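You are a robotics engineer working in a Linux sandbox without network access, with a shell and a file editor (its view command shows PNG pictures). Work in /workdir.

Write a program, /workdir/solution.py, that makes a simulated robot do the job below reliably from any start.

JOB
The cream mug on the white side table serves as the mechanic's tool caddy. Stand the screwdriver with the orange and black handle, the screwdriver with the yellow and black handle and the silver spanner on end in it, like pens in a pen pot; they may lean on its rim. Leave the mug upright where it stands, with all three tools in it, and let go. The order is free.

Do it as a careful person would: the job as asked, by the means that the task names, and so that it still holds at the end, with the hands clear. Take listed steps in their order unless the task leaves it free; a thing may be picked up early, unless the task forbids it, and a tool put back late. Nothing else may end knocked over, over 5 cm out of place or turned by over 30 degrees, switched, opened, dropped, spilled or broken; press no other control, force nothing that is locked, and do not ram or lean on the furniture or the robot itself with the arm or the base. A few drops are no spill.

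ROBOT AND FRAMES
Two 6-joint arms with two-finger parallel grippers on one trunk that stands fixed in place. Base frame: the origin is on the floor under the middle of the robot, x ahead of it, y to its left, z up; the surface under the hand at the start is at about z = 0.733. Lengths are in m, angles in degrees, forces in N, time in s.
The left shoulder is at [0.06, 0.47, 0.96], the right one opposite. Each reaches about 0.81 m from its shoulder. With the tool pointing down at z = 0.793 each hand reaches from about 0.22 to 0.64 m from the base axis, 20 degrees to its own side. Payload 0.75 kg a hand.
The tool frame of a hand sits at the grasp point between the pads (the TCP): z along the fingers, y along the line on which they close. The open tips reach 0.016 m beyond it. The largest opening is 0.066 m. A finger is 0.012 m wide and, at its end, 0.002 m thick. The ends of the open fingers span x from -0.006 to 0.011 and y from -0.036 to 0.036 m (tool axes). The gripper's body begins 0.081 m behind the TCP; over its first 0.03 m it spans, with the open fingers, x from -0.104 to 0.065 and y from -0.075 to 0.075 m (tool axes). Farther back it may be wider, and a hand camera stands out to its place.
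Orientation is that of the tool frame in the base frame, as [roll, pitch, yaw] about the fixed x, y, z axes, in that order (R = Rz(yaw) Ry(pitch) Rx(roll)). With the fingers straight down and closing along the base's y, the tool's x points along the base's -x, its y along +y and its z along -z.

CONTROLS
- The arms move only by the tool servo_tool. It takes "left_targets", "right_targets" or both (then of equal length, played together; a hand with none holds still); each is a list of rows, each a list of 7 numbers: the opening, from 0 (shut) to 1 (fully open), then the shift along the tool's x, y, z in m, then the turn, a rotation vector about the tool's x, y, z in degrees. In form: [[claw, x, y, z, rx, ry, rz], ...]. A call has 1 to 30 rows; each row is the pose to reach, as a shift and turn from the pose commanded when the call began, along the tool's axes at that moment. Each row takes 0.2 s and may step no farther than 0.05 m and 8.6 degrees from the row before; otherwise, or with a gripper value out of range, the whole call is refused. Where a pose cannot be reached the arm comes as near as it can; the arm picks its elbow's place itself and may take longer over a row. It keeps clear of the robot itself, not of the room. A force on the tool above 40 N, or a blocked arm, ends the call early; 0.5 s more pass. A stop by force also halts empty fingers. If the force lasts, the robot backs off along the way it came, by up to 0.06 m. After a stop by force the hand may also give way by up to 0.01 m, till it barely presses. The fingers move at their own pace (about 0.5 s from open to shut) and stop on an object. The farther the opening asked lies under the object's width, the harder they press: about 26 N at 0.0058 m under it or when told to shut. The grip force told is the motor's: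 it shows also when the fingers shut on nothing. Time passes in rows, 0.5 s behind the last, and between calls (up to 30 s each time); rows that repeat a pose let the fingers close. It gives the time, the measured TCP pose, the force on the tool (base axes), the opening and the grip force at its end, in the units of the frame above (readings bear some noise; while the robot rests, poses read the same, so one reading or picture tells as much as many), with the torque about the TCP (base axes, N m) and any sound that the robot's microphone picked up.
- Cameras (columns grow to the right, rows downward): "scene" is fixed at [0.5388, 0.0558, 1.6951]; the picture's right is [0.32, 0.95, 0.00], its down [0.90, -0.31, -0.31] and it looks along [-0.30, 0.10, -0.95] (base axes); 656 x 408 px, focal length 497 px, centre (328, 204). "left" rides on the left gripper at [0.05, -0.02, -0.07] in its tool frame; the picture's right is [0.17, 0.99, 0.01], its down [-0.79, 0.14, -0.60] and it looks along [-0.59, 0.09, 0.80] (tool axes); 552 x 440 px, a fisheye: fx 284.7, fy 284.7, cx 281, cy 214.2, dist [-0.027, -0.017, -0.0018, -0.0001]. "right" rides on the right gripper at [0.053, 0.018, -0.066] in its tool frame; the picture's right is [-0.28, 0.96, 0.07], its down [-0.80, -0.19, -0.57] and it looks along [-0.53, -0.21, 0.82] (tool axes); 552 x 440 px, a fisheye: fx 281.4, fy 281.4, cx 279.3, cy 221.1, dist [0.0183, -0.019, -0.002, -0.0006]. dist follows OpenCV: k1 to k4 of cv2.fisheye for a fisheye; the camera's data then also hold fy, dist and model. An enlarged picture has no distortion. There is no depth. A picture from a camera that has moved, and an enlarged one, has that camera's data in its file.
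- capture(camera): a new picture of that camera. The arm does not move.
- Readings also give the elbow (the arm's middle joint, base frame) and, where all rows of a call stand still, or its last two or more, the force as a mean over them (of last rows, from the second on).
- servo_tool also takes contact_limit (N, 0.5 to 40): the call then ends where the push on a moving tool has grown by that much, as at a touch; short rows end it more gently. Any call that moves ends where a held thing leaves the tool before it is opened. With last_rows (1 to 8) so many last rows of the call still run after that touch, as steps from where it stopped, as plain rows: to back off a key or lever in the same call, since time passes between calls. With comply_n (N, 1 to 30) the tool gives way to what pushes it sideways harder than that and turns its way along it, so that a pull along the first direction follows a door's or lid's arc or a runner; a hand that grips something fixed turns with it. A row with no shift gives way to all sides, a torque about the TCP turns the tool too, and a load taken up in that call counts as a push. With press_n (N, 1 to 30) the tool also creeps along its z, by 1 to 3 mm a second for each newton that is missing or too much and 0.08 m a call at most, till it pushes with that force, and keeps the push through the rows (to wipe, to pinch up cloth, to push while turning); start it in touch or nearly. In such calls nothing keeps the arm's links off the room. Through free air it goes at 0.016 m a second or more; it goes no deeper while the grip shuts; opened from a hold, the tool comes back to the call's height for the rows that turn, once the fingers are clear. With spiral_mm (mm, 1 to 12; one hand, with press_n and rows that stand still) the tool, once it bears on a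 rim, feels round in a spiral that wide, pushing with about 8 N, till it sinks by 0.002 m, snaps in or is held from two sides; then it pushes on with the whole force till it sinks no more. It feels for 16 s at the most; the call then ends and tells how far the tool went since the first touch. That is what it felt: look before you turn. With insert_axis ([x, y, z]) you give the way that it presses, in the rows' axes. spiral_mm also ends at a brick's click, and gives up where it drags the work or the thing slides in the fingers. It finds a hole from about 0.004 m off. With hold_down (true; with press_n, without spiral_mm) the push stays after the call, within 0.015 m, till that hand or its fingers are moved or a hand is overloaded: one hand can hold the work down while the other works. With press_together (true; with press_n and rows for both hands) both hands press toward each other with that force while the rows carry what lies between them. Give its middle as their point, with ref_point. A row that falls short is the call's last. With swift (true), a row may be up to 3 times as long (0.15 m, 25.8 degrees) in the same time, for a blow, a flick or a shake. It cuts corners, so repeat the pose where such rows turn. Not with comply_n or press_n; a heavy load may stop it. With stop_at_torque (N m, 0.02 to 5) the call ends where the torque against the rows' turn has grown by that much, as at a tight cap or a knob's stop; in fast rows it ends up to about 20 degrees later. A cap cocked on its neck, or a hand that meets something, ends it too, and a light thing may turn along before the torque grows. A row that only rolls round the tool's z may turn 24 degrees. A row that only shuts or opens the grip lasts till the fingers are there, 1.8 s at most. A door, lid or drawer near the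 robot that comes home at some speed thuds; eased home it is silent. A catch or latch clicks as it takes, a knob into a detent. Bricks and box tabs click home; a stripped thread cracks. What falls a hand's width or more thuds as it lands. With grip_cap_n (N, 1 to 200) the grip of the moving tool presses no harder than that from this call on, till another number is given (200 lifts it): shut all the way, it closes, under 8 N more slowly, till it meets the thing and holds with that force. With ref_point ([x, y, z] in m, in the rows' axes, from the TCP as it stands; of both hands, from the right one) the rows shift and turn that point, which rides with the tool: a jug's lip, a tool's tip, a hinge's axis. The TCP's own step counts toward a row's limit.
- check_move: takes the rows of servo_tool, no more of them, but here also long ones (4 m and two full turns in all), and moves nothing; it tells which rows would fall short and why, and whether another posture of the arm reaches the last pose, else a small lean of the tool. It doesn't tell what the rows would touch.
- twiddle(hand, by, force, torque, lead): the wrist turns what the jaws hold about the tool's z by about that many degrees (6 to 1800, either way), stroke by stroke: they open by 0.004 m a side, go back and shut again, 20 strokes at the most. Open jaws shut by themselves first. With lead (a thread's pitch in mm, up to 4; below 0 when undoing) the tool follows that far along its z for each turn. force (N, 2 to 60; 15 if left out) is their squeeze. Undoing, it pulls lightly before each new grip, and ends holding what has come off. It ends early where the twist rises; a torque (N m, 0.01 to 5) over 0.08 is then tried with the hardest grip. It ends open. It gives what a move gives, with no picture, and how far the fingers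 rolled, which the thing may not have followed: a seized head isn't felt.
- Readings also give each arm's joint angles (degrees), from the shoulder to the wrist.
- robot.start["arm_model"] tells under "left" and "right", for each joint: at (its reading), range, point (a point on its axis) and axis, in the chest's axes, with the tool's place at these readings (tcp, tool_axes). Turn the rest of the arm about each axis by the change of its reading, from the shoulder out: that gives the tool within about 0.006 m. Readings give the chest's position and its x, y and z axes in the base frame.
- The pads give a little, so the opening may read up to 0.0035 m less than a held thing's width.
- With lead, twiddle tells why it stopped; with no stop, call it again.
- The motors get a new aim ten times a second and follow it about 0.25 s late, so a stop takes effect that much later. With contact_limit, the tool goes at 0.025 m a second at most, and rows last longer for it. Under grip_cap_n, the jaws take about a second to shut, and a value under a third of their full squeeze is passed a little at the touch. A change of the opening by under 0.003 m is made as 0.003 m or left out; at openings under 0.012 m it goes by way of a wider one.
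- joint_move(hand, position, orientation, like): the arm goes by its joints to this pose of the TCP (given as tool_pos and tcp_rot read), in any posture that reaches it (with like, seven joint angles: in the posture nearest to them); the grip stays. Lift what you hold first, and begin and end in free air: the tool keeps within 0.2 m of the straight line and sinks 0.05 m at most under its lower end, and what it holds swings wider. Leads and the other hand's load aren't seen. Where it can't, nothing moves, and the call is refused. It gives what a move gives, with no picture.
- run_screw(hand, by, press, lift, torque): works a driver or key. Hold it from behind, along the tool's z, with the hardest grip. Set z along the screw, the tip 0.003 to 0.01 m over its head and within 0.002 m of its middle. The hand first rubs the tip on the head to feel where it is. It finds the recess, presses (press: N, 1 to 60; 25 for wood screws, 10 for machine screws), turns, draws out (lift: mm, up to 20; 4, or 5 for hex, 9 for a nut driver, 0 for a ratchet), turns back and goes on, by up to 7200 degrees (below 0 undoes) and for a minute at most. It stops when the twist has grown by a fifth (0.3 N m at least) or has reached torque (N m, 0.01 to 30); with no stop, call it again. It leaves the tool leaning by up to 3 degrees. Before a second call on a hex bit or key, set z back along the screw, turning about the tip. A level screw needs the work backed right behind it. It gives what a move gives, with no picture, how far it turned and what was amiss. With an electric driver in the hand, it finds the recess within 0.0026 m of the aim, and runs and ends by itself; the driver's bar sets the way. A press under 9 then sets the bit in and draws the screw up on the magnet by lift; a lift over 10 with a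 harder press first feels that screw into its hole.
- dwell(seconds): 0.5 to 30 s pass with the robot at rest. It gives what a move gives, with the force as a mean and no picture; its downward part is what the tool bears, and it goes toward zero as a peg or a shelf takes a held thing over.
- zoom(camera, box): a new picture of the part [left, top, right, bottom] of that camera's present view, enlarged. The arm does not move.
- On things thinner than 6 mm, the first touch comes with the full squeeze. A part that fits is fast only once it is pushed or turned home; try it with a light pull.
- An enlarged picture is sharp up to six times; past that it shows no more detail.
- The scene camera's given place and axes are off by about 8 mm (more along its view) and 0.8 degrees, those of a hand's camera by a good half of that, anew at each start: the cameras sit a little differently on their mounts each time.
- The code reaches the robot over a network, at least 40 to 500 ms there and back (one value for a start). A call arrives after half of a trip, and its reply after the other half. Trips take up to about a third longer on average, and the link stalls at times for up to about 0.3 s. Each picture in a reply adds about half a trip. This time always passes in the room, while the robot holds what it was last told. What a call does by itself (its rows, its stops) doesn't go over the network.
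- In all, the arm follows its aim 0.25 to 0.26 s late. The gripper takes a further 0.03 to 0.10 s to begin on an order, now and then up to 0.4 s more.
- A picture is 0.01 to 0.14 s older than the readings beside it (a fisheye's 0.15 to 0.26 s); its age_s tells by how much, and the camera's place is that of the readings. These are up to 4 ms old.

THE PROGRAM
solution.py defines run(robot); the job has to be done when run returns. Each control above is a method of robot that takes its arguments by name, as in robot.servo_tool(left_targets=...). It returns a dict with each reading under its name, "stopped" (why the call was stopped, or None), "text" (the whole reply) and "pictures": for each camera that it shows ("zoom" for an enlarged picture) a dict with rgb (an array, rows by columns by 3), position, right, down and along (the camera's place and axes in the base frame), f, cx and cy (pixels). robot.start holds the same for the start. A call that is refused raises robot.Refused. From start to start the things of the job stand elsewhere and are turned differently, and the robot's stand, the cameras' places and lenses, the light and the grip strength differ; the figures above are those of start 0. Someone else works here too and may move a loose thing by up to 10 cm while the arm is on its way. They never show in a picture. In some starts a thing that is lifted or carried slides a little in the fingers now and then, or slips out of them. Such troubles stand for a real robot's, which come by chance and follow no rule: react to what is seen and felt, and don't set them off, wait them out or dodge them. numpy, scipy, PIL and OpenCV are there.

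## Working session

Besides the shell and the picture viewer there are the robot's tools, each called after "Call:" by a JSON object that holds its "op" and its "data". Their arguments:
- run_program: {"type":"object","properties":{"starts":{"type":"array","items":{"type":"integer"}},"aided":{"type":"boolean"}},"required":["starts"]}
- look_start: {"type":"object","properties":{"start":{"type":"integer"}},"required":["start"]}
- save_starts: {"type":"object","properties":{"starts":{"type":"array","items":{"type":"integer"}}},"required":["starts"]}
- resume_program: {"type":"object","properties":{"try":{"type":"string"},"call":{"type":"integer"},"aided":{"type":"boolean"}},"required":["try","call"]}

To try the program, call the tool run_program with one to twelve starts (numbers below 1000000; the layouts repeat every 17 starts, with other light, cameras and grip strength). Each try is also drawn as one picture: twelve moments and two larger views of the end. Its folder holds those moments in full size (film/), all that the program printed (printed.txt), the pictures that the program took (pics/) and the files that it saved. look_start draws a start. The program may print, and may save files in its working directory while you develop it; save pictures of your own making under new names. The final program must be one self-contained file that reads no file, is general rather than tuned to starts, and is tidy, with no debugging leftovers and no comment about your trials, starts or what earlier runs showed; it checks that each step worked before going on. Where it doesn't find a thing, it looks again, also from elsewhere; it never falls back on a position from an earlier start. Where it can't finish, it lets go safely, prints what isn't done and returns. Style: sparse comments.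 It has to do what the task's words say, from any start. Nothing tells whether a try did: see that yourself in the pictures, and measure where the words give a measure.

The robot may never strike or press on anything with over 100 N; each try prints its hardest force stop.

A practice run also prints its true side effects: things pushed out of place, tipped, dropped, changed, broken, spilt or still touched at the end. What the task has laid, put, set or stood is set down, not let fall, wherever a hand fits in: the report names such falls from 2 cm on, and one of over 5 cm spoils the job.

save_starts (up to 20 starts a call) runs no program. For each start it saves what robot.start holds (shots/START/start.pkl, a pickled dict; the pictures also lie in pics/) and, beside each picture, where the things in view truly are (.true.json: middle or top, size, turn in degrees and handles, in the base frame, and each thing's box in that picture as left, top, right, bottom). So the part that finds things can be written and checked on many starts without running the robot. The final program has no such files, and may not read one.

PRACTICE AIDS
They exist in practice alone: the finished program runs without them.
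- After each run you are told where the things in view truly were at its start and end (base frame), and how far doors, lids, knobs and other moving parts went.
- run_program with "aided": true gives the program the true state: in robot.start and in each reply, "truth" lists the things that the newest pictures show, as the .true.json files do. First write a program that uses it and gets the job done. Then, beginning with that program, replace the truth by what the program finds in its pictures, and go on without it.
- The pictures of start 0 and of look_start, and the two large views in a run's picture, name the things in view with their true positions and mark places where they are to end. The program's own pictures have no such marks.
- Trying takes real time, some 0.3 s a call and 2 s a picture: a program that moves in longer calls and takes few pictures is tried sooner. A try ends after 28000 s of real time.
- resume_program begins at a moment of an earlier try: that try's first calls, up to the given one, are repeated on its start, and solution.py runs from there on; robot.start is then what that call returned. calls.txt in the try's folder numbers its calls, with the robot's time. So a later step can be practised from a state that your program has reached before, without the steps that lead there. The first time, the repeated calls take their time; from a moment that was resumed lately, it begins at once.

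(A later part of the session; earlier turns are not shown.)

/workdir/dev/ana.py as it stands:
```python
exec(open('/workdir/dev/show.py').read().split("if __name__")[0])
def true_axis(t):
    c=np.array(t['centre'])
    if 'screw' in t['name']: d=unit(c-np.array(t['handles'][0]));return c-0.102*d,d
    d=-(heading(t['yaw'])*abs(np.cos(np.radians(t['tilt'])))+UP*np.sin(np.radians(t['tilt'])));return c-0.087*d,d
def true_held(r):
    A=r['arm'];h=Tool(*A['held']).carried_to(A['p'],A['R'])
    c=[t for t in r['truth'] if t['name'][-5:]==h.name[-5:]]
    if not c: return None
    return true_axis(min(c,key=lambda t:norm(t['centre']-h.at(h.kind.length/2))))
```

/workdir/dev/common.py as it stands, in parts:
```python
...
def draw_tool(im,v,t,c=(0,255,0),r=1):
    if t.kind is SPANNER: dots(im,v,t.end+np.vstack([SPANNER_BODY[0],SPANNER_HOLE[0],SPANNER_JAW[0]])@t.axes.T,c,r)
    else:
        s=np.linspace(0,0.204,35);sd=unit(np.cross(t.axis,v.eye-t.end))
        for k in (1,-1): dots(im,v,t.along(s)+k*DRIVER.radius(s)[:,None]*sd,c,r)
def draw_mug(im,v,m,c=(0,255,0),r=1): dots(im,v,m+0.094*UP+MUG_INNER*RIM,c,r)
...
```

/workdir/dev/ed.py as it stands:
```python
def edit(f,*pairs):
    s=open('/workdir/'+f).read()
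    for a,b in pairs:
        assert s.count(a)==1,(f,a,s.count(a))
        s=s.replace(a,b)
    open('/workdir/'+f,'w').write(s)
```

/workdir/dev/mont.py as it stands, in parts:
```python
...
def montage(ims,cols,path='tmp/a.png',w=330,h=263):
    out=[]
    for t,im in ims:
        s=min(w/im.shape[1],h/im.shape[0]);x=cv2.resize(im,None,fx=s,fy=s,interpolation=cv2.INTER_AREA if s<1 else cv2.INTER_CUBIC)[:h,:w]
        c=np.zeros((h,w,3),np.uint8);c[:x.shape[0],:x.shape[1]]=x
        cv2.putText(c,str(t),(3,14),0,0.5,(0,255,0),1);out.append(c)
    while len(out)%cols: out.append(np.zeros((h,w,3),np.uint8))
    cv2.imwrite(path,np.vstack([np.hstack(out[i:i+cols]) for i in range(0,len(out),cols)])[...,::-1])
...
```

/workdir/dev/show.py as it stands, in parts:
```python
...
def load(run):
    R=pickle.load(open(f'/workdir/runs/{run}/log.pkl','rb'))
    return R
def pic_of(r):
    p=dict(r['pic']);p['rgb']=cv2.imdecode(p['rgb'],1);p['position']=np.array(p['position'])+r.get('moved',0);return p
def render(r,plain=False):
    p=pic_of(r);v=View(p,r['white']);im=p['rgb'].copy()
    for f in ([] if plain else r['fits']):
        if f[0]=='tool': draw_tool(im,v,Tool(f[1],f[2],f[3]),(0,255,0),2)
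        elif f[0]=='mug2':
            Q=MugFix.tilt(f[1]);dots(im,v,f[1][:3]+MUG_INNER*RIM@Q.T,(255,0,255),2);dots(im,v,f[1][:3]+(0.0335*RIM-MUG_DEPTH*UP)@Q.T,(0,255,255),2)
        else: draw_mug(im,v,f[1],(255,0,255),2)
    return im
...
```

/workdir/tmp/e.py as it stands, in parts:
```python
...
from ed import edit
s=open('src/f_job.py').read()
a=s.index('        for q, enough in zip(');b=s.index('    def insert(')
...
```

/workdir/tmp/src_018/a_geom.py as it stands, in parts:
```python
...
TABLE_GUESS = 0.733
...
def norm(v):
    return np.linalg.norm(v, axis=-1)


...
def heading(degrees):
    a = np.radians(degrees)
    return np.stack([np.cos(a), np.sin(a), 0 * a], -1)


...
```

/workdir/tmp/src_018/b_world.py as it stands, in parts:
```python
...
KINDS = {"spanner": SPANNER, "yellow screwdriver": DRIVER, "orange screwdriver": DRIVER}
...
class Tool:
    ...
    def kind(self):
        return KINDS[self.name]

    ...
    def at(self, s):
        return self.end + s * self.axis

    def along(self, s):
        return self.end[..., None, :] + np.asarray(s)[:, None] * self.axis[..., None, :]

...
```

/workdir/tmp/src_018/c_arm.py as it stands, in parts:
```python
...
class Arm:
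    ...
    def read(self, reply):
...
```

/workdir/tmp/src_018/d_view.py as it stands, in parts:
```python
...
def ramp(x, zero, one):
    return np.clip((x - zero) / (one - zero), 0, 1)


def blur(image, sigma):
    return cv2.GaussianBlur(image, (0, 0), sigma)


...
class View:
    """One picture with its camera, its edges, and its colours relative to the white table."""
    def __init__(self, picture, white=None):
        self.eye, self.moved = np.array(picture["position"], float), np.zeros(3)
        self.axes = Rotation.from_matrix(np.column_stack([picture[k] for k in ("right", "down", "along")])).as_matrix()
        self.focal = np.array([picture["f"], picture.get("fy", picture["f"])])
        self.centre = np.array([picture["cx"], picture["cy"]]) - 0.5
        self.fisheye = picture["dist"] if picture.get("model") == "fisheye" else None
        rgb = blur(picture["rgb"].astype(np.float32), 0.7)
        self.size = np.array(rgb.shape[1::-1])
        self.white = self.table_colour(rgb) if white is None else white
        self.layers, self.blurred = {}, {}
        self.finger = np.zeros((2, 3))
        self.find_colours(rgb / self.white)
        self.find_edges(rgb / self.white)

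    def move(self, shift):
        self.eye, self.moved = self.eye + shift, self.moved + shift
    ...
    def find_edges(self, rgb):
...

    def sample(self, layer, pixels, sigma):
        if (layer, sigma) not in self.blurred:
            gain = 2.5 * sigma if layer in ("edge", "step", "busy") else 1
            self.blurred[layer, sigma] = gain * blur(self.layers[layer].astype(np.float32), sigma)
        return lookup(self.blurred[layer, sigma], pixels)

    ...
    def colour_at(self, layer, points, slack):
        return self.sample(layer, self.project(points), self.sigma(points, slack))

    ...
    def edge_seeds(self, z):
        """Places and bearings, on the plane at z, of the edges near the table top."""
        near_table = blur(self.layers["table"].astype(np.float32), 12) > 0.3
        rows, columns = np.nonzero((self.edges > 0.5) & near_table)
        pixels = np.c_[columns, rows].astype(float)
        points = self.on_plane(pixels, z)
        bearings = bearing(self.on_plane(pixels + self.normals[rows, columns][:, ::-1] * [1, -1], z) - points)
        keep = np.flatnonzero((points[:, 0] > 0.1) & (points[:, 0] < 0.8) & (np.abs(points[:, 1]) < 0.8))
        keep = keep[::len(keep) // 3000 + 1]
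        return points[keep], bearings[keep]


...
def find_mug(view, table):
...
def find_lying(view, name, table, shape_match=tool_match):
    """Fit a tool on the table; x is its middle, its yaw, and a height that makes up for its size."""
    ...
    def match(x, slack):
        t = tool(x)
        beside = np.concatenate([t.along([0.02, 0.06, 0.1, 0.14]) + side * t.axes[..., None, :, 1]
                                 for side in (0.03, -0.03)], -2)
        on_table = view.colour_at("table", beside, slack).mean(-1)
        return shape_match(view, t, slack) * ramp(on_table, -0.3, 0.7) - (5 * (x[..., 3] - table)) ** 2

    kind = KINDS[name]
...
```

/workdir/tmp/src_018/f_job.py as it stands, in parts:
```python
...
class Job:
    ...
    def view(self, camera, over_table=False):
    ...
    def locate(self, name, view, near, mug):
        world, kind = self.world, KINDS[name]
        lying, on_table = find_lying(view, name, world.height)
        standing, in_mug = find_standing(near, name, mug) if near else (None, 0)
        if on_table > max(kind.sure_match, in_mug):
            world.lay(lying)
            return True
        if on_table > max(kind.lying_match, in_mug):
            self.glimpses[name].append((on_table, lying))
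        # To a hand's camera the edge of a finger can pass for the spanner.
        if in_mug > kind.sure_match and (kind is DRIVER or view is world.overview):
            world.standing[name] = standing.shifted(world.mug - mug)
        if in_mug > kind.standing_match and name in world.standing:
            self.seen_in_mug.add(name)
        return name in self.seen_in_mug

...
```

```bash
cd /workdir && python - <<'E'
exec(open('dev/ed.py').read())
edit('src/d_view.py',
("        self.find_edges(rgb / self.white)\n","        self.find_edges(rgb / self.white)\n        self.find_top()\n"),
('''    def sample(self, layer, pixels, sigma):''','''    def find_top(self):
        """The table top is the hull of the largest plain patch of its colour."""
        plain = (self.layers["table"] > 0.5) & (blur(self.edges, 1) < 0.15)
        patches, _ = cv2.findContours(plain.astype(np.uint8), cv2.RETR_EXTERNAL, cv2.CHAIN_APPROX_SIMPLE)
        self.layers["top"] = np.zeros(plain.shape, np.float32)
        if patches:
            cv2.fillConvexPoly(self.layers["top"], cv2.convexHull(max(patches, key=cv2.contourArea)), 1)

    def sample(self, layer, pixels, sigma):'''),
('''        near_table = blur(self.layers["table"].astype(np.float32), 12) > 0.3
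        rows, columns = np.nonzero((self.edges > 0.5) & near_table)
''','''        rows, columns = np.nonzero((self.edges > 0.5) & (blur(self.layers["top"], 3) > 0.7))
'''),
("of the edges near the table top.","of the edges over the table top."),
('''        on_table = view.colour_at("table", beside, slack).mean(-1)
        return shape_match(view, t, slack) * ramp(on_table, -0.3, 0.7) - (5 * (x[..., 3] - table)) ** 2
''','''        on_table = (ramp(view.colour_at("table", beside, slack).mean(-1), -0.3, 0.7)
                    * ramp(view.colour_at("top", t.along([0.02, 0.08]), 0.008).mean(-1), 0.4, 0.9))
        return shape_match(view, t, slack) * on_table - (5 * (x[..., 3] - table)) ** 2
'''))
edit('src/f_job.py',
("        if on_table > max(kind.sure_match, in_mug):","        if on_table > max(kind.sure_match + 0.03 * np.clip(world.setbacks - 1, 0, 4), in_mug):"))
E
dev/build.sh dev; ls dev shots; cat dev/show.py | head -40; ls shots/0 shots/0/pics; head -c 900 shots/0/pics/*scene*.true.json
```

```text
1445 lines
dev:
ana.py
build.sh
common.py
drop.py
ed.py
ends.py
exp1.py
held.py
ins.py
kin0.py
mont.py
show.py
t_hand.py
t_held.py
t_lean.py
t_mc.py
t_mc2.py
t_mug.py
t_pick.py
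t_plan.py
t_scene.py
t_seq.py
t_stand.py
t_surv.py
tiperr.py
vis0.py
wrap.py

shots:
0
1
10
11
12
13
14
15
16
17
18
19
2
20
21
22
23
24
25
26
27
28
29
3
30
31
32
33
34
35
36
37
38
39
4
5
6
7
8
9
exec(open('/workdir/dev/common.py').read())
def load(run):
    R=pickle.load(open(f'/workdir/runs/{run}/log.pkl','rb'))
    return R
def pic_of(r):
    p=dict(r['pic']);p['rgb']=cv2.imdecode(p['rgb'],1);p['position']=np.array(p['position'])+r.get('moved',0);return p
def render(r,plain=False):
    p=pic_of(r);v=View(p,r['white']);im=p['rgb'].copy()
    for f in ([] if plain else r['fits']):
        if f[0]=='tool': draw_tool(im,v,Tool(f[1],f[2],f[3]),(0,255,0),2)
        elif f[0]=='mug2':
            Q=MugFix.tilt(f[1]);dots(im,v,f[1][:3]+MUG_INNER*RIM@Q.T,(255,0,255),2);dots(im,v,f[1][:3]+(0.0335*RIM-MUG_DEPTH*UP)@Q.T,(0,255,255),2)
        else: draw_mug(im,v,f[1],(255,0,255),2)
    return im
if __name__=='__main__':
    ims=[]
    for run in sys.argv[1].split(','):
        R=load(run);sel=sys.argv[2].split(',')
        for r in R:
            if str(r['i']) in sel or r['tag'] in sel or any('-' in s and s[0].isdigit() and int(s.split('-')[0])<=r['i']<=int(s.split('-')[1]) for s in sel):
                if r['fits'] or len(sys.argv)>4: ims.append((f"{run[9:]}:{r['i']} "+' '.join('%.2f'%(f[4] if f[0]=='tool' else f[2]) for f in r['fits']),render(r)))
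    cols=int(sys.argv[3]);w=min(1800//cols,660);montage(ims,cols,'/workdir/tmp/a.png',w=w,h=int(w*0.8))
shots/0:
pics
start.pkl

shots/0/pics:
000_left.json
000_left.png
000_left.true.json
000_right.json
000_right.png
000_right.true.json
000_scene.json
000_scene.png
000_scene.true.json
{"time_s": 0.0, "things": [{"name": "cross screwdriver", "centre": [0.399, -0.02, 0.749], "size": [0.204, 0.034, 0.031], "yaw": -167.0, "tilt": 0, "foot_top_z": [0.733, 0.764], "handles": [[0.454, -0.006, 0.748]], "box": [232, 262, 292, 359]}, {"name": "rod pot", "top": [0.405, 0.3, 0.74], "size": [0.051, 0.051], "yaw": 152.0}, {"name": "cross screwdriver", "centre": [0.506, 0.2, 0.749], "size": [0.204, 0.034, 0.031], "yaw": 164.0, "tilt": 0, "foot_top_z": [0.733, 0.764], "handles": [[0.561, 0.184, 0.748]], "box": [383, 272, 403, 386]}, {"name": "spanner", "centre": [0.319, 0.448, 0.737], "size": [0.174, 0.03, 0.009], "yaw": 143.0, "tilt": 1, "foot_top_z": [0.732, 0.743], "handles": [[0.319, 0.449, 0.737]], "box": [456, 159, 486, 237]}, {"name": "mug", "centre": [0.389, 0.308, 0.781], "size": [0.116, 0.078, 0.095], "yaw": 152.0, "tilt": 0, "foot_top_z": [0.733, 0.828], "handles": [[0.342
```

Call:
{"op": "save_starts", "data": {"starts": [500,501,502,503,504,505,506,507,508,509,510,511,512,513,514,515,516,517,518,519]}}

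```text
shots/500: start.pkl, pics/000_scene.true.json, pics/000_right.true.json, pics/000_left.true.json
shots/501: start.pkl, pics/000_scene.true.json, pics/000_right.true.json, pics/000_left.true.json
shots/502: start.pkl, pics/000_scene.true.json, pics/000_right.true.json, pics/000_left.true.json
shots/503: start.pkl, pics/000_scene.true.json, pics/000_right.true.json, pics/000_left.true.json
shots/504: start.pkl, pics/000_scene.true.json, pics/000_right.true.json, pics/000_left.true.json
shots/505: start.pkl, pics/000_scene.true.json, pics/000_right.true.json, pics/000_left.true.json
shots/506: start.pkl, pics/000_scene.true.json, pics/000_right.true.json, pics/000_left.true.json
shots/507: start.pkl, pics/000_scene.true.json, pics/000_right.true.json, pics/000_left.true.json
shots/508: start.pkl, pics/000_scene.true.json, pics/000_right.true.json, pics/000_left.true.json
shots/509: start.pkl, pics/000_scene.true.json, pics/000_right.true.json, pics/000_left.true.json
shots/510: start.pkl, pics/000_scene.true.json, pics/000_right.true.json, pics/000_left.true.json
shots/511: start.pkl, pics/000_scene.true.json, pics/000_right.true.json, pics/000_left.true.json
shots/512: start.pkl, pics/000_scene.true.json, pics/000_right.true.json, pics/000_left.true.json
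shots/513: start.pkl, pics/000_scene.true.json, pics/000_right.true.json, pics/000_left.true.json
shots/514: start.pkl, pics/000_scene.true.json, pics/000_right.true.json, pics/000_left.true.json
shots/515: start.pkl, pics/000_scene.true.json, pics/000_right.true.json, pics/000_left.true.json
shots/516: start.pkl, pics/000_scene.true.json, pics/000_right.true.json, pics/000_left.true.json
shots/517: start.pkl, pics/000_scene.true.json, pics/000_right.true.json, pics/000_left.true.json
shots/518: start.pkl, pics/000_scene.true.json, pics/000_right.true.json, pics/000_left.true.json
shots/519: start.pkl, pics/000_scene.true.json, pics/000_right.true.json, pics/000_left.true.json
```

Call:
{"op": "save_starts", "data": {"starts": [520,521,522,523,524,525,526,527,528,529,530,531,532,533,534,535,536,537,538,539]}}

```text
shots/520: start.pkl, pics/000_scene.true.json, pics/000_right.true.json, pics/000_left.true.json
shots/521: start.pkl, pics/000_scene.true.json, pics/000_right.true.json, pics/000_left.true.json
shots/522: start.pkl, pics/000_scene.true.json, pics/000_right.true.json, pics/000_left.true.json
shots/523: start.pkl, pics/000_scene.true.json, pics/000_right.true.json, pics/000_left.true.json
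shots/524: start.pkl, pics/000_scene.true.json, pics/000_right.true.json, pics/000_left.true.json
shots/525: start.pkl, pics/000_scene.true.json, pics/000_right.true.json, pics/000_left.true.json
shots/526: start.pkl, pics/000_scene.true.json, pics/000_right.true.json, pics/000_left.true.json
shots/527: start.pkl, pics/000_scene.true.json, pics/000_right.true.json, pics/000_left.true.json
shots/528: start.pkl, pics/000_scene.true.json, pics/000_right.true.json, pics/000_left.true.json
shots/529: start.pkl, pics/000_scene.true.json, pics/000_right.true.json, pics/000_left.true.json
shots/530: start.pkl, pics/000_scene.true.json, pics/000_right.true.json, pics/000_left.true.json
shots/531: start.pkl, pics/000_scene.true.json, pics/000_right.true.json, pics/000_left.true.json
shots/532: start.pkl, pics/000_scene.true.json, pics/000_right.true.json, pics/000_left.true.json
shots/533: start.pkl, pics/000_scene.true.json, pics/000_right.true.json, pics/000_left.true.json
shots/534: start.pkl, pics/000_scene.true.json, pics/000_right.true.json, pics/000_left.true.json
shots/535: start.pkl, pics/000_scene.true.json, pics/000_right.true.json, pics/000_left.true.json
shots/536: start.pkl, pics/000_scene.true.json, pics/000_right.true.json, pics/000_left.true.json
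shots/537: start.pkl, pics/000_scene.true.json, pics/000_right.true.json, pics/000_left.true.json
shots/538: start.pkl, pics/000_scene.true.json, pics/000_right.true.json, pics/000_left.true.json
shots/539: start.pkl, pics/000_scene.true.json, pics/000_right.true.json, pics/000_left.true.json
```

Call:
{"op": "save_starts", "data": {"starts": [540,541,542,543,544,545,546,547,548,549,550,551,552,553,554,555,556,557,558,559]}}

```text
shots/540: start.pkl, pics/000_scene.true.json, pics/000_right.true.json, pics/000_left.true.json
shots/541: start.pkl, pics/000_scene.true.json, pics/000_right.true.json, pics/000_left.true.json
shots/542: start.pkl, pics/000_scene.true.json, pics/000_right.true.json, pics/000_left.true.json
shots/543: start.pkl, pics/000_scene.true.json, pics/000_right.true.json, pics/000_left.true.json
shots/544: start.pkl, pics/000_scene.true.json, pics/000_right.true.json, pics/000_left.true.json
shots/545: start.pkl, pics/000_scene.true.json, pics/000_right.true.json, pics/000_left.true.json
shots/546: start.pkl, pics/000_scene.true.json, pics/000_right.true.json, pics/000_left.true.json
shots/547: start.pkl, pics/000_scene.true.json, pics/000_right.true.json, pics/000_left.true.json
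shots/548: start.pkl, pics/000_scene.true.json, pics/000_right.true.json, pics/000_left.true.json
shots/549: start.pkl, pics/000_scene.true.json, pics/000_right.true.json, pics/000_left.true.json
shots/550: start.pkl, pics/000_scene.true.json, pics/000_right.true.json, pics/000_left.true.json
shots/551: start.pkl, pics/000_scene.true.json, pics/000_right.true.json, pics/000_left.true.json
shots/552: start.pkl, pics/000_scene.true.json, pics/000_right.true.json, pics/000_left.true.json
shots/553: start.pkl, pics/000_scene.true.json, pics/000_right.true.json, pics/000_left.true.json
shots/554: start.pkl, pics/000_scene.true.json, pics/000_right.true.json, pics/000_left.true.json
shots/555: start.pkl, pics/000_scene.true.json, pics/000_right.true.json, pics/000_left.true.json
shots/556: start.pkl, pics/000_scene.true.json, pics/000_right.true.json, pics/000_left.true.json
shots/557: start.pkl, pics/000_scene.true.json, pics/000_right.true.json, pics/000_left.true.json
shots/558: start.pkl, pics/000_scene.true.json, pics/000_right.true.json, pics/000_left.true.json
shots/559: start.pkl, pics/000_scene.true.json, pics/000_right.true.json, pics/000_left.true.json
```

Call:
{"op": "save_starts", "data": {"starts": [560,561,562,563,564,565,566,567,568,569,570,571,572,573,574,575,576,577,578,579]}}

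```text
shots/560: start.pkl, pics/000_scene.true.json, pics/000_right.true.json, pics/000_left.true.json
shots/561: start.pkl, pics/000_scene.true.json, pics/000_right.true.json, pics/000_left.true.json
shots/562: start.pkl, pics/000_scene.true.json, pics/000_right.true.json, pics/000_left.true.json
shots/563: start.pkl, pics/000_scene.true.json, pics/000_right.true.json, pics/000_left.true.json
shots/564: start.pkl, pics/000_scene.true.json, pics/000_right.true.json, pics/000_left.true.json
shots/565: start.pkl, pics/000_scene.true.json, pics/000_right.true.json, pics/000_left.true.json
shots/566: start.pkl, pics/000_scene.true.json, pics/000_right.true.json, pics/000_left.true.json
shots/567: start.pkl, pics/000_scene.true.json, pics/000_right.true.json, pics/000_left.true.json
shots/568: start.pkl, pics/000_scene.true.json, pics/000_right.true.json, pics/000_left.true.json
shots/569: start.pkl, pics/000_scene.true.json, pics/000_right.true.json, pics/000_left.true.json
shots/570: start.pkl, pics/000_scene.true.json, pics/000_right.true.json, pics/000_left.true.json
shots/571: start.pkl, pics/000_scene.true.json, pics/000_right.true.json, pics/000_left.true.json
shots/572: start.pkl, pics/000_scene.true.json, pics/000_right.true.json, pics/000_left.true.json
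shots/573: start.pkl, pics/000_scene.true.json, pics/000_right.true.json, pics/000_left.true.json
shots/574: start.pkl, pics/000_scene.true.json, pics/000_right.true.json, pics/000_left.true.json
shots/575: start.pkl, pics/000_scene.true.json, pics/000_right.true.json, pics/000_left.true.json
shots/576: start.pkl, pics/000_scene.true.json, pics/000_right.true.json, pics/000_left.true.json
shots/577: start.pkl, pics/000_scene.true.json, pics/000_right.true.json, pics/000_left.true.json
shots/578: start.pkl, pics/000_scene.true.json, pics/000_right.true.json, pics/000_left.true.json
shots/579: start.pkl, pics/000_scene.true.json, pics/000_right.true.json, pics/000_left.true.json
```

```bash
cd /workdir && cat > tmp/t22.py <<'E'
exec(open('/workdir/dev/ana.py').read())
import json
for k in sorted(int(d.split('/')[-1]) for d in glob.glob('/workdir/shots/*'))[int(sys.argv[1])::2]:
    if k<500: continue
    s=pickle.load(open(f'/workdir/shots/{k}/start.pkl','rb'));T=json.load(open(f'/workdir/shots/{k}/pics/000_scene.true.json'))['things']
    v=View(s['pictures']['scene']);im=s['pictures']['scene']['rgb'].copy();im[v.layers['top']==0,2]=160
    m,val=find_mug(v,TABLE_GUESS);draw_mug(im,v,m,(255,0,255),2)
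    e=min([norm((t['centre']-m)[:2]-0.018*heading(t['yaw'])[:2]) for t in T if t['name']=='mug'],default=9);o='%d mug %.2f %3.0f'%(k,val,1000*e);bad=e>0.05
    for n in KINDS:
        t,val=find_lying(v,n,TABLE_GUESS);draw_tool(im,v,t,(0,255,0),1)
        e=min([norm((x['centre']-t.at(t.kind.length/2))[:2]) for x in T if x['name'][-5:]==n[-5:]],default=9);o+=' | %s %.2f %3.0f'%(n[:3],val,1000*e);bad|=e>0.05 or val<t.kind.sure_match
    print(o,'BAD' if bad else '',flush=True);cv2.imwrite(f'/workdir/tmp/s{k}.png',im[...,::-1])
E
(python tmp/t22.py 0 > tmp/o0.txt & python tmp/t22.py 1 > tmp/o1.txt; wait); sort -n tmp/o0.txt tmp/o1.txt
```

```text
500 mug 0.84   8 | spa 0.62   9 | yel 0.68   6 | ora 0.81  10 BAD
501 mug 0.85  20 | spa 0.65  23 | yel 0.79  22 | ora 0.81  19 
502 mug 0.83  10 | spa 0.57  10 | yel 0.77  11 | ora 0.74  13 
503 mug 0.84  11 | spa 0.65  11 | yel 0.80  10 | ora 0.82  14 
504 mug 0.82  11 | spa 0.69  13 | yel 0.78  12 | ora 0.77  10 
505 mug 0.81   8 | spa 0.63  10 | yel 0.71  14 | ora 0.84   9 
506 mug 0.77  11 | spa 0.63  11 | yel 0.58   6 | ora 0.82   4 BAD
507 mug 0.82  22 | spa 0.67  23 | yel 0.72  21 | ora 0.81  19 
508 mug 0.82  14 | spa 0.32 442 | yel 0.80  15 | ora 0.78  21 BAD
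509 mug 0.83   6 | spa 0.59   5 | yel 0.54  14 | ora 0.77  16 BAD
510 mug 0.85  11 | spa 0.64  13 | yel 0.83   6 | ora 0.83  10 
511 mug 0.84   5 | spa 0.37   2 | yel 0.81   9 | ora 0.77   7 BAD
512 mug 0.82  11 | spa 0.65  17 | yel 0.76  11 | ora 0.79  13 
513 mug 0.63  18 | spa 0.67  17 | yel 0.83  15 | ora 0.81  15 
514 mug 0.85   4 | spa 0.72   3 | yel 0.74   5 | ora 0.77   5 
515 mug 0.86  14 | spa 0.64  19 | yel 0.81  12 | ora 0.79  11 
516 mug 0.30  12 | spa 0.59  16 | yel 0.78  11 | ora 0.77  16 
517 mug 0.86   6 | spa 0.39   4 | yel 0.81   8 | ora 0.78   4 BAD
518 mug 0.83   4 | spa 0.73   4 | yel 0.82   7 | ora 0.84   8 
519 mug 0.81  16 | spa 0.64  17 | yel 0.76  18 | ora 0.83  16 
520 mug 0.82  14 | spa 0.34  13 | yel 0.77  17 | ora 0.81  14 BAD
521 mug 0.85   1 | spa 0.39   5 | yel 0.53   5 | ora 0.75   4 BAD
522 mug 0.79   6 | spa 0.70   4 | yel 0.65   4 | ora 0.82   6 BAD
523 mug 0.72  16 | spa 0.65  14 | yel 0.75  14 | ora 0.70  10 
524 mug 0.50   7 | spa 0.52   5 | yel 0.85   7 | ora 0.84   6 
525 mug 0.85   2 | spa 0.63   2 | yel 0.81   2 | ora 0.78   3 
526 mug 0.85  10 | spa 0.64  11 | yel 0.74  12 | ora 0.80  13 
527 mug 0.79  15 | spa 0.47  15 | yel 0.73  19 | ora 0.82  15 
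528 mug 0.69   7 | spa 0.70  13 | yel 0.85  11 | ora 0.84   9 
529 mug 0.77  12 | spa 0.66  14 | yel 0.82  16 | ora 0.83  17 
530 mug 0.64  22 | spa 0.63  21 | yel 0.80  24 | ora 0.80  23 
531 mug 0.84  20 | spa 0.60  19 | yel 0.77  21 | ora 0.80  21 
532 mug 0.85  16 | spa 0.61  18 | yel 0.71  20 | ora 0.75  23 
533 mug 0.70   2 | spa 0.65   3 | yel 0.75   4 | ora 0.52   9 BAD
534 mug 0.86  17 | spa 0.66  17 | yel 0.79  18 | ora 0.81  22 
535 mug 0.67  11 | spa 0.62  15 | yel 0.73   8 | ora 0.71  11 
536 mug 0.82  14 | spa 0.53  14 | yel 0.77  15 | ora 0.83  15 
537 mug 0.83  15 | spa 0.57  14 | yel 0.76  19 | ora 0.82  20 
538 mug 0.85  13 | spa 0.55  16 | yel 0.75  11 | ora 0.80  11 
539 mug 0.83  12 | spa 0.63  13 | yel 0.47  13 | ora 0.81  13 BAD
540 mug 0.78   7 | spa 0.57   9 | yel 0.52   9 | ora 0.80   9 BAD
541 mug 0.82  20 | spa 0.62  22 | yel 0.76  18 | ora 0.84  17 
542 mug 0.84   7 | spa 0.59   9 | yel 0.58   9 | ora 0.76   9 BAD
543 mug 0.83  16 | spa 0.69  16 | yel 0.71  18 | ora 0.76  21 
544 mug 0.85   4 | spa 0.61   6 | yel 0.81   2 | ora 0.81   5 
545 mug 0.85   3 | spa 0.66   3 | yel 0.78   2 | ora 0.78   3 
546 mug 0.84  13 | spa 0.65  15 | yel 0.77  13 | ora 0.83  14 
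547 mug 0.62   8 | spa 0.69   9 | yel 0.81   9 | ora 0.79  11 
548 mug 0.83   8 | spa 0.62   7 | yel 0.79  11 | ora 0.82   7 
549 mug 0.83   4 | spa 0.52   3 | yel 0.79   7 | ora 0.40   7 BAD
550 mug 0.67  15 | spa 0.55  18 | yel 0.77  16 | ora 0.74  18 
551 mug 0.85   1 | spa 0.72   4 | yel 0.82   0 | ora 0.83   4 
552 mug 0.83   7 | spa 0.69  10 | yel 0.41   9 | ora 0.85   9 BAD
553 mug 0.79  20 | spa 0.66  21 | yel 0.83  19 | ora 0.83  22 
554 mug 0.83   5 | spa 0.65   3 | yel 0.77   9 | ora 0.81   8 
555 mug 0.86   7 | spa 0.70   8 | yel 0.82   9 | ora 0.84  10 
556 mug 0.82   6 | spa 0.67   8 | yel 0.81   6 | ora 0.82   6 
557 mug 0.77  27 | spa 0.55  40 | yel 0.81  35 | ora 0.28  35 BAD
558 mug 0.84   7 | spa 0.65   6 | yel 0.74   7 | ora 0.83   6 
559 mug 0.84   3 | spa 0.62   5 | yel 0.75   2 | ora 0.81   5 
560 mug 0.83  13 | spa 0.60  13 | yel 0.80   8 | ora 0.82   5 
561 mug 0.84   4 | spa 0.55   4 | yel 0.82   6 | ora 0.81   5 
562 mug 0.84  13 | spa 0.67  14 | yel 0.64  16 | ora 0.81  14 BAD
563 mug 0.80  11 | spa 0.63   8 | yel 0.74  10 | ora 0.77   6 
564 mug 0.86  17 | spa 0.71  19 | yel 0.83  16 | ora 0.84  13 
565 mug 0.83  13 | spa 0.26 455 | yel 0.76  14 | ora 0.81  15 BAD
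566 mug 0.84   5 | spa 0.65   5 | yel 0.82   5 | ora 0.80   5 
567 mug 0.81  25 | spa 0.57  31 | yel 0.81  27 | ora 0.62  34 BAD
568 mug 0.85  10 | spa 0.67  11 | yel 0.55  13 | ora 0.82  14 BAD
569 mug 0.82  13 | spa 0.67  16 | yel 0.72  11 | ora 0.71  19 
570 mug 0.45  15 | spa 0.62  17 | yel 0.84  14 | ora 0.83  13 
571 mug 0.86  12 | spa 0.46  16 | yel 0.77  10 | ora 0.83   8 
572 mug 0.84  13 | spa 0.48  17 | yel 0.78  13 | ora 0.80  16 
573 mug 0.78   1 | spa 0.60   3 | yel 0.85   2 | ora 0.85   2 
574 mug 0.81  10 | spa 0.64  15 | yel 0.78  10 | ora 0.35  29 BAD
575 mug 0.82   3 | spa 0.65   3 | yel 0.81   5 | ora 0.82   6 
576 mug 0.84  18 | spa 0.59  21 | yel 0.74  17 | ora 0.79  19 
577 mug 0.85   9 | spa 0.34   7 | yel 0.24   8 | ora 0.72   8 BAD
578 mug 0.82   6 | spa 0.66   8 | yel 0.82   7 | ora 0.83   7 
579 mug 0.77  25 | spa 0.44  22 | yel 0.67  24 | ora 0.81  24 BAD
```

```bash
cd /workdir && python - <<'E'
exec(open('/workdir/dev/ana.py').read())
ks=sorted(int(l.split()[0]) for f in('tmp/o0.txt','tmp/o1.txt') for l in open(f) if 'BAD' in l)[1:21]
montage([(str(k),cv2.imread(f'tmp/s{k}.png')[...,::-1]) for k in ks],4,'tmp/a.png',w=490,h=305)
E
```

```text
(no output)
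```

View /workdir/tmp/a.png

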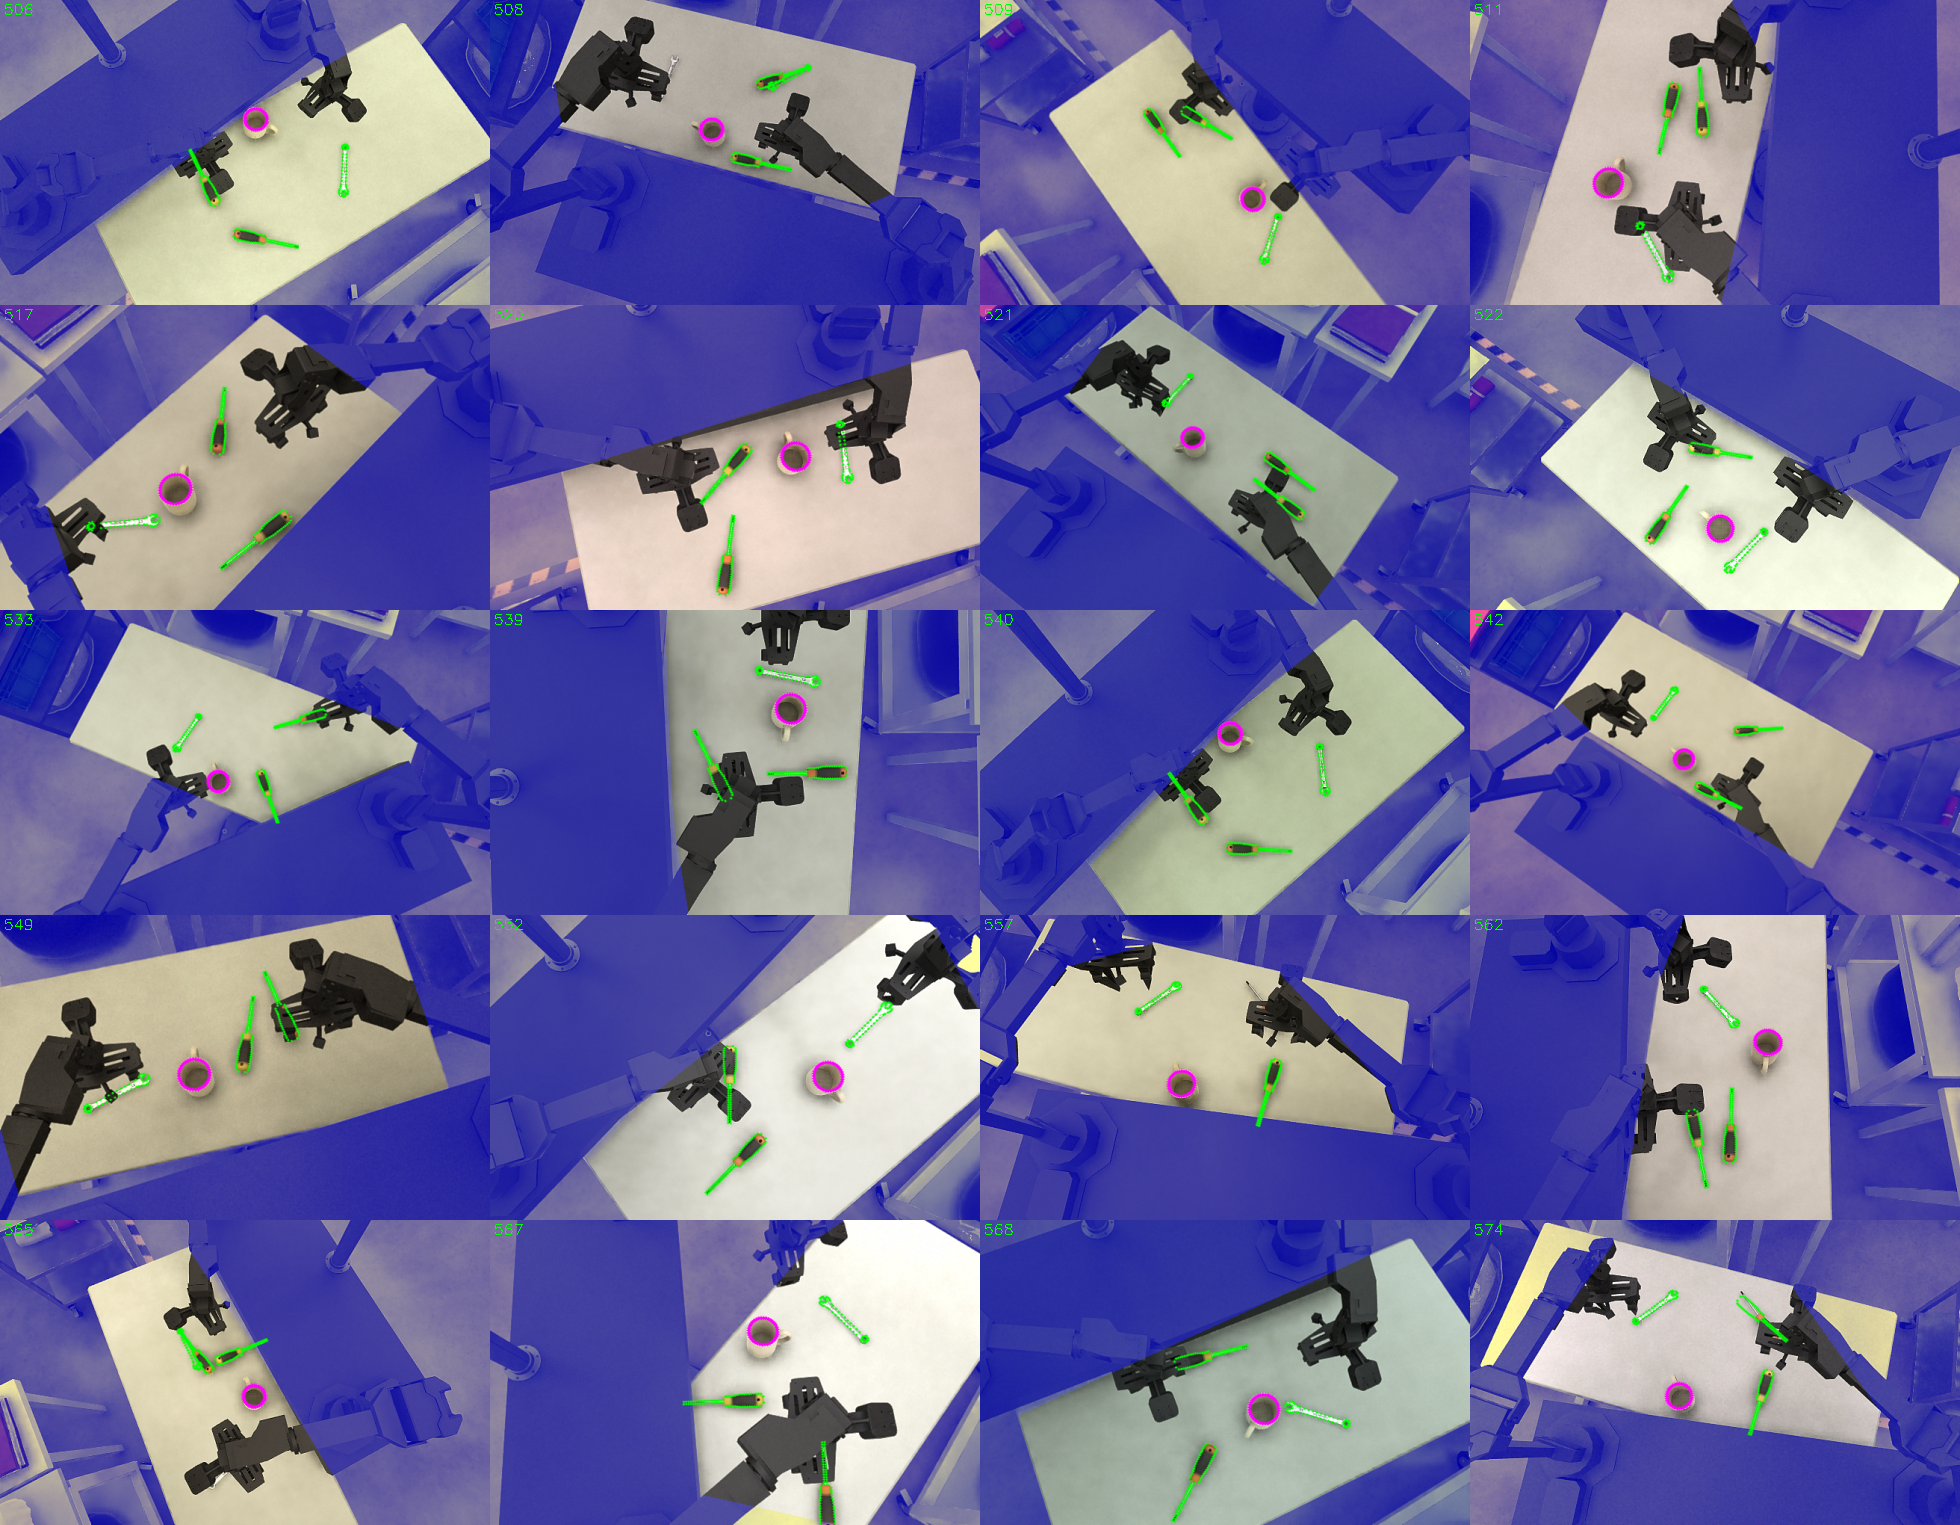

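```bash
cd /workdir && cat > tmp/t23.py <<'E'
exec(open('/workdir/dev/ana.py').read())
runs=sorted(sum([glob.glob('/workdir/runs/'+a) for a in sys.argv[2:]],[]))[int(sys.argv[1])::2];N=0
for d in runs:
  for r in load(d.split('/')[-1]):
    if r['tag']=='survey' and r['i']<70:
        v=View(pic_of(r),r['white']);z=TABLE_GUESS if r['mug'] is None else r['mug'][2]
        for f in r['fits']:
            if f[0]=='mug' and f[2]>0.3:
                m,val=find_mug(v,z);N+=1
                if abs(val-f[2])>0.05: print(d[14:],r['i'],r['cam'],'mug %.2f -> %.2f'%(f[2],val),(1000*norm(m-f[1])).round(),flush=True)
            if f[0]=='tool' and f[4]>KINDS[f[1]].lying_match and f[1] not in r['standing']:
                t,val=find_lying(v,f[1],z);N+=1;e=norm((t.end-f[2])[:2])
                if abs(val-f[4])>0.05 or e>0.015: print(d[14:],r['i'],r['cam'],f[1],'%.2f -> %.2f'%(f[4],val),(1000*e).round(),flush=True)
print(N)
E
(timeout 560 python tmp/t23.py 0 '016_*' '018_*' > tmp/o0.txt & timeout 560 python tmp/t23.py 1 '016_*' '018_*' > tmp/o1.txt; wait); cat tmp/o0.txt tmp/o1.txt; cat dev/t_mc.py
```

```text
016_start302 61 right mug 0.45 -> 0.21 59.0
016_start302 61 right spanner 0.36 -> 0.30 615.0
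016_start302 68 left spanner 0.35 -> 0.32 360.0
016_start304 27 scene yellow screwdriver 0.83 -> 0.36 181.0
016_start306 33 right yellow screwdriver 0.58 -> 0.21 195.0
016_start306 46 right yellow screwdriver 0.55 -> 0.22 196.0
306
018_start403 0 scene spanner 0.49 -> 0.63 140.0
018_start403 9 scene spanner 0.49 -> 0.37 142.0
018_start403 13 scene spanner 0.49 -> 0.35 313.0
018_start403 17 scene spanner 0.50 -> 0.32 306.0
018_start403 21 scene spanner 0.49 -> 0.35 146.0
018_start403 25 scene spanner 0.50 -> 0.38 140.0
018_start403 27 scene spanner 0.50 -> 0.36 139.0
018_start403 29 scene spanner 0.49 -> 0.36 133.0
018_start403 31 scene spanner 0.50 -> 0.35 137.0
018_start403 33 scene spanner 0.49 -> 0.36 139.0
018_start403 35 scene spanner 0.49 -> 0.36 146.0
314
exec(open('/workdir/dev/common.py').read())
def desc(g):
    z=g.R[:,2];return 's%.3f %s pitch %.0f roll %.0f sw %.0f'%(g.station,'A' if g.R[0,0]<0 else 'B',np.degrees(np.arcsin(z[0])),np.degrees(np.arctan2(z[1],-z[2])),np.degrees(np.arcsin(g.R[0,1])))
rng=np.random.default_rng(1);N=int(sys.argv[3]);tot=bad=0
for i in range(int(sys.argv[1]),int(sys.argv[2])):
    s=pickle.load(open(f'shots/{i}/start.pkl','rb'));T=json.load(open(f'shots/{i}/pics/000_scene.true.json'))['things']
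    ov=View(s['pictures']['scene'])
    m=(ov.layers['table']>0.5).astype(np.uint8);m=cv2.morphologyEx(m,cv2.MORPH_OPEN,np.ones((9,9)));c=max(cv2.findContours(m,0,2)[0],key=cv2.contourArea)
    ov.layers['table']=cv2.fillConvexPoly(np.zeros(m.shape,np.float32),cv2.convexHull(c),1.0)
    w=truth_world(T);P=ov.on_plane(cv2.convexHull(c)[:,0].astype(float),w.height)
    print('layout',i,'table',P.min(0)[:2].round(2),P.max(0)[:2].round(2),'mug',w.mug[:2].round(2),[(n[0],*t.at(t.kind.length/2)[:2].round(2).tolist(),round(bearing(t.axis))) for n,t in w.lying.items()])
    for k in range(N):
        w=truth_world(T);w.overview=ov
        n=list(KINDS)[rng.choice(3,p=[.6,.2,.2])];t=w.lying[n]
        t=flat_tool(n,t.at(t.kind.length/2)+rng.uniform(.055,.1)*heading(rng.uniform(0,360)),bearing(t.axis)+rng.uniform(-12,12),w.height)
        if w.gaps(*t.balls(),skip=(n,'table','robot')).min()<0.005 or ov.colour_at('table',t.balls()[0],0.01).min()<0.7: continue
        w.lying[n]=t;tot+=1
        ok=any(np.isfinite(grasp_cost(w,h,t,GRASPS[t.kind])).any() for h in HANDS)
        if not ok: bad+=1;print('   NO GRASP',n,t.at(t.kind.length/2)[:2],round(bearing(t.axis)),'mug gap %.0f'%(1000*w.gaps(*t.balls(),skip=(*KINDS,'table','robot')).min()))
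print(tot,bad)
```

```bash
cd /workdir && cat > tmp/t24.py <<'E'
exec(open('/workdir/dev/ana.py').read())
ims=[]
for a in sys.argv[1:]:
    run,i=a.split(':');r=load(run)[int(i)];v=View(pic_of(r),r['white']);im=render(r,True);im[v.layers['top']==0,2]=160;ims.append((a,im))
montage(ims,3,'/workdir/tmp/a.png',w=656,h=440)
E
python tmp/t24.py 016_start304:27 016_start306:33 016_start306:22 016_start302:61 016_start306:28 018_start403:9
```

```text
(no output)
```

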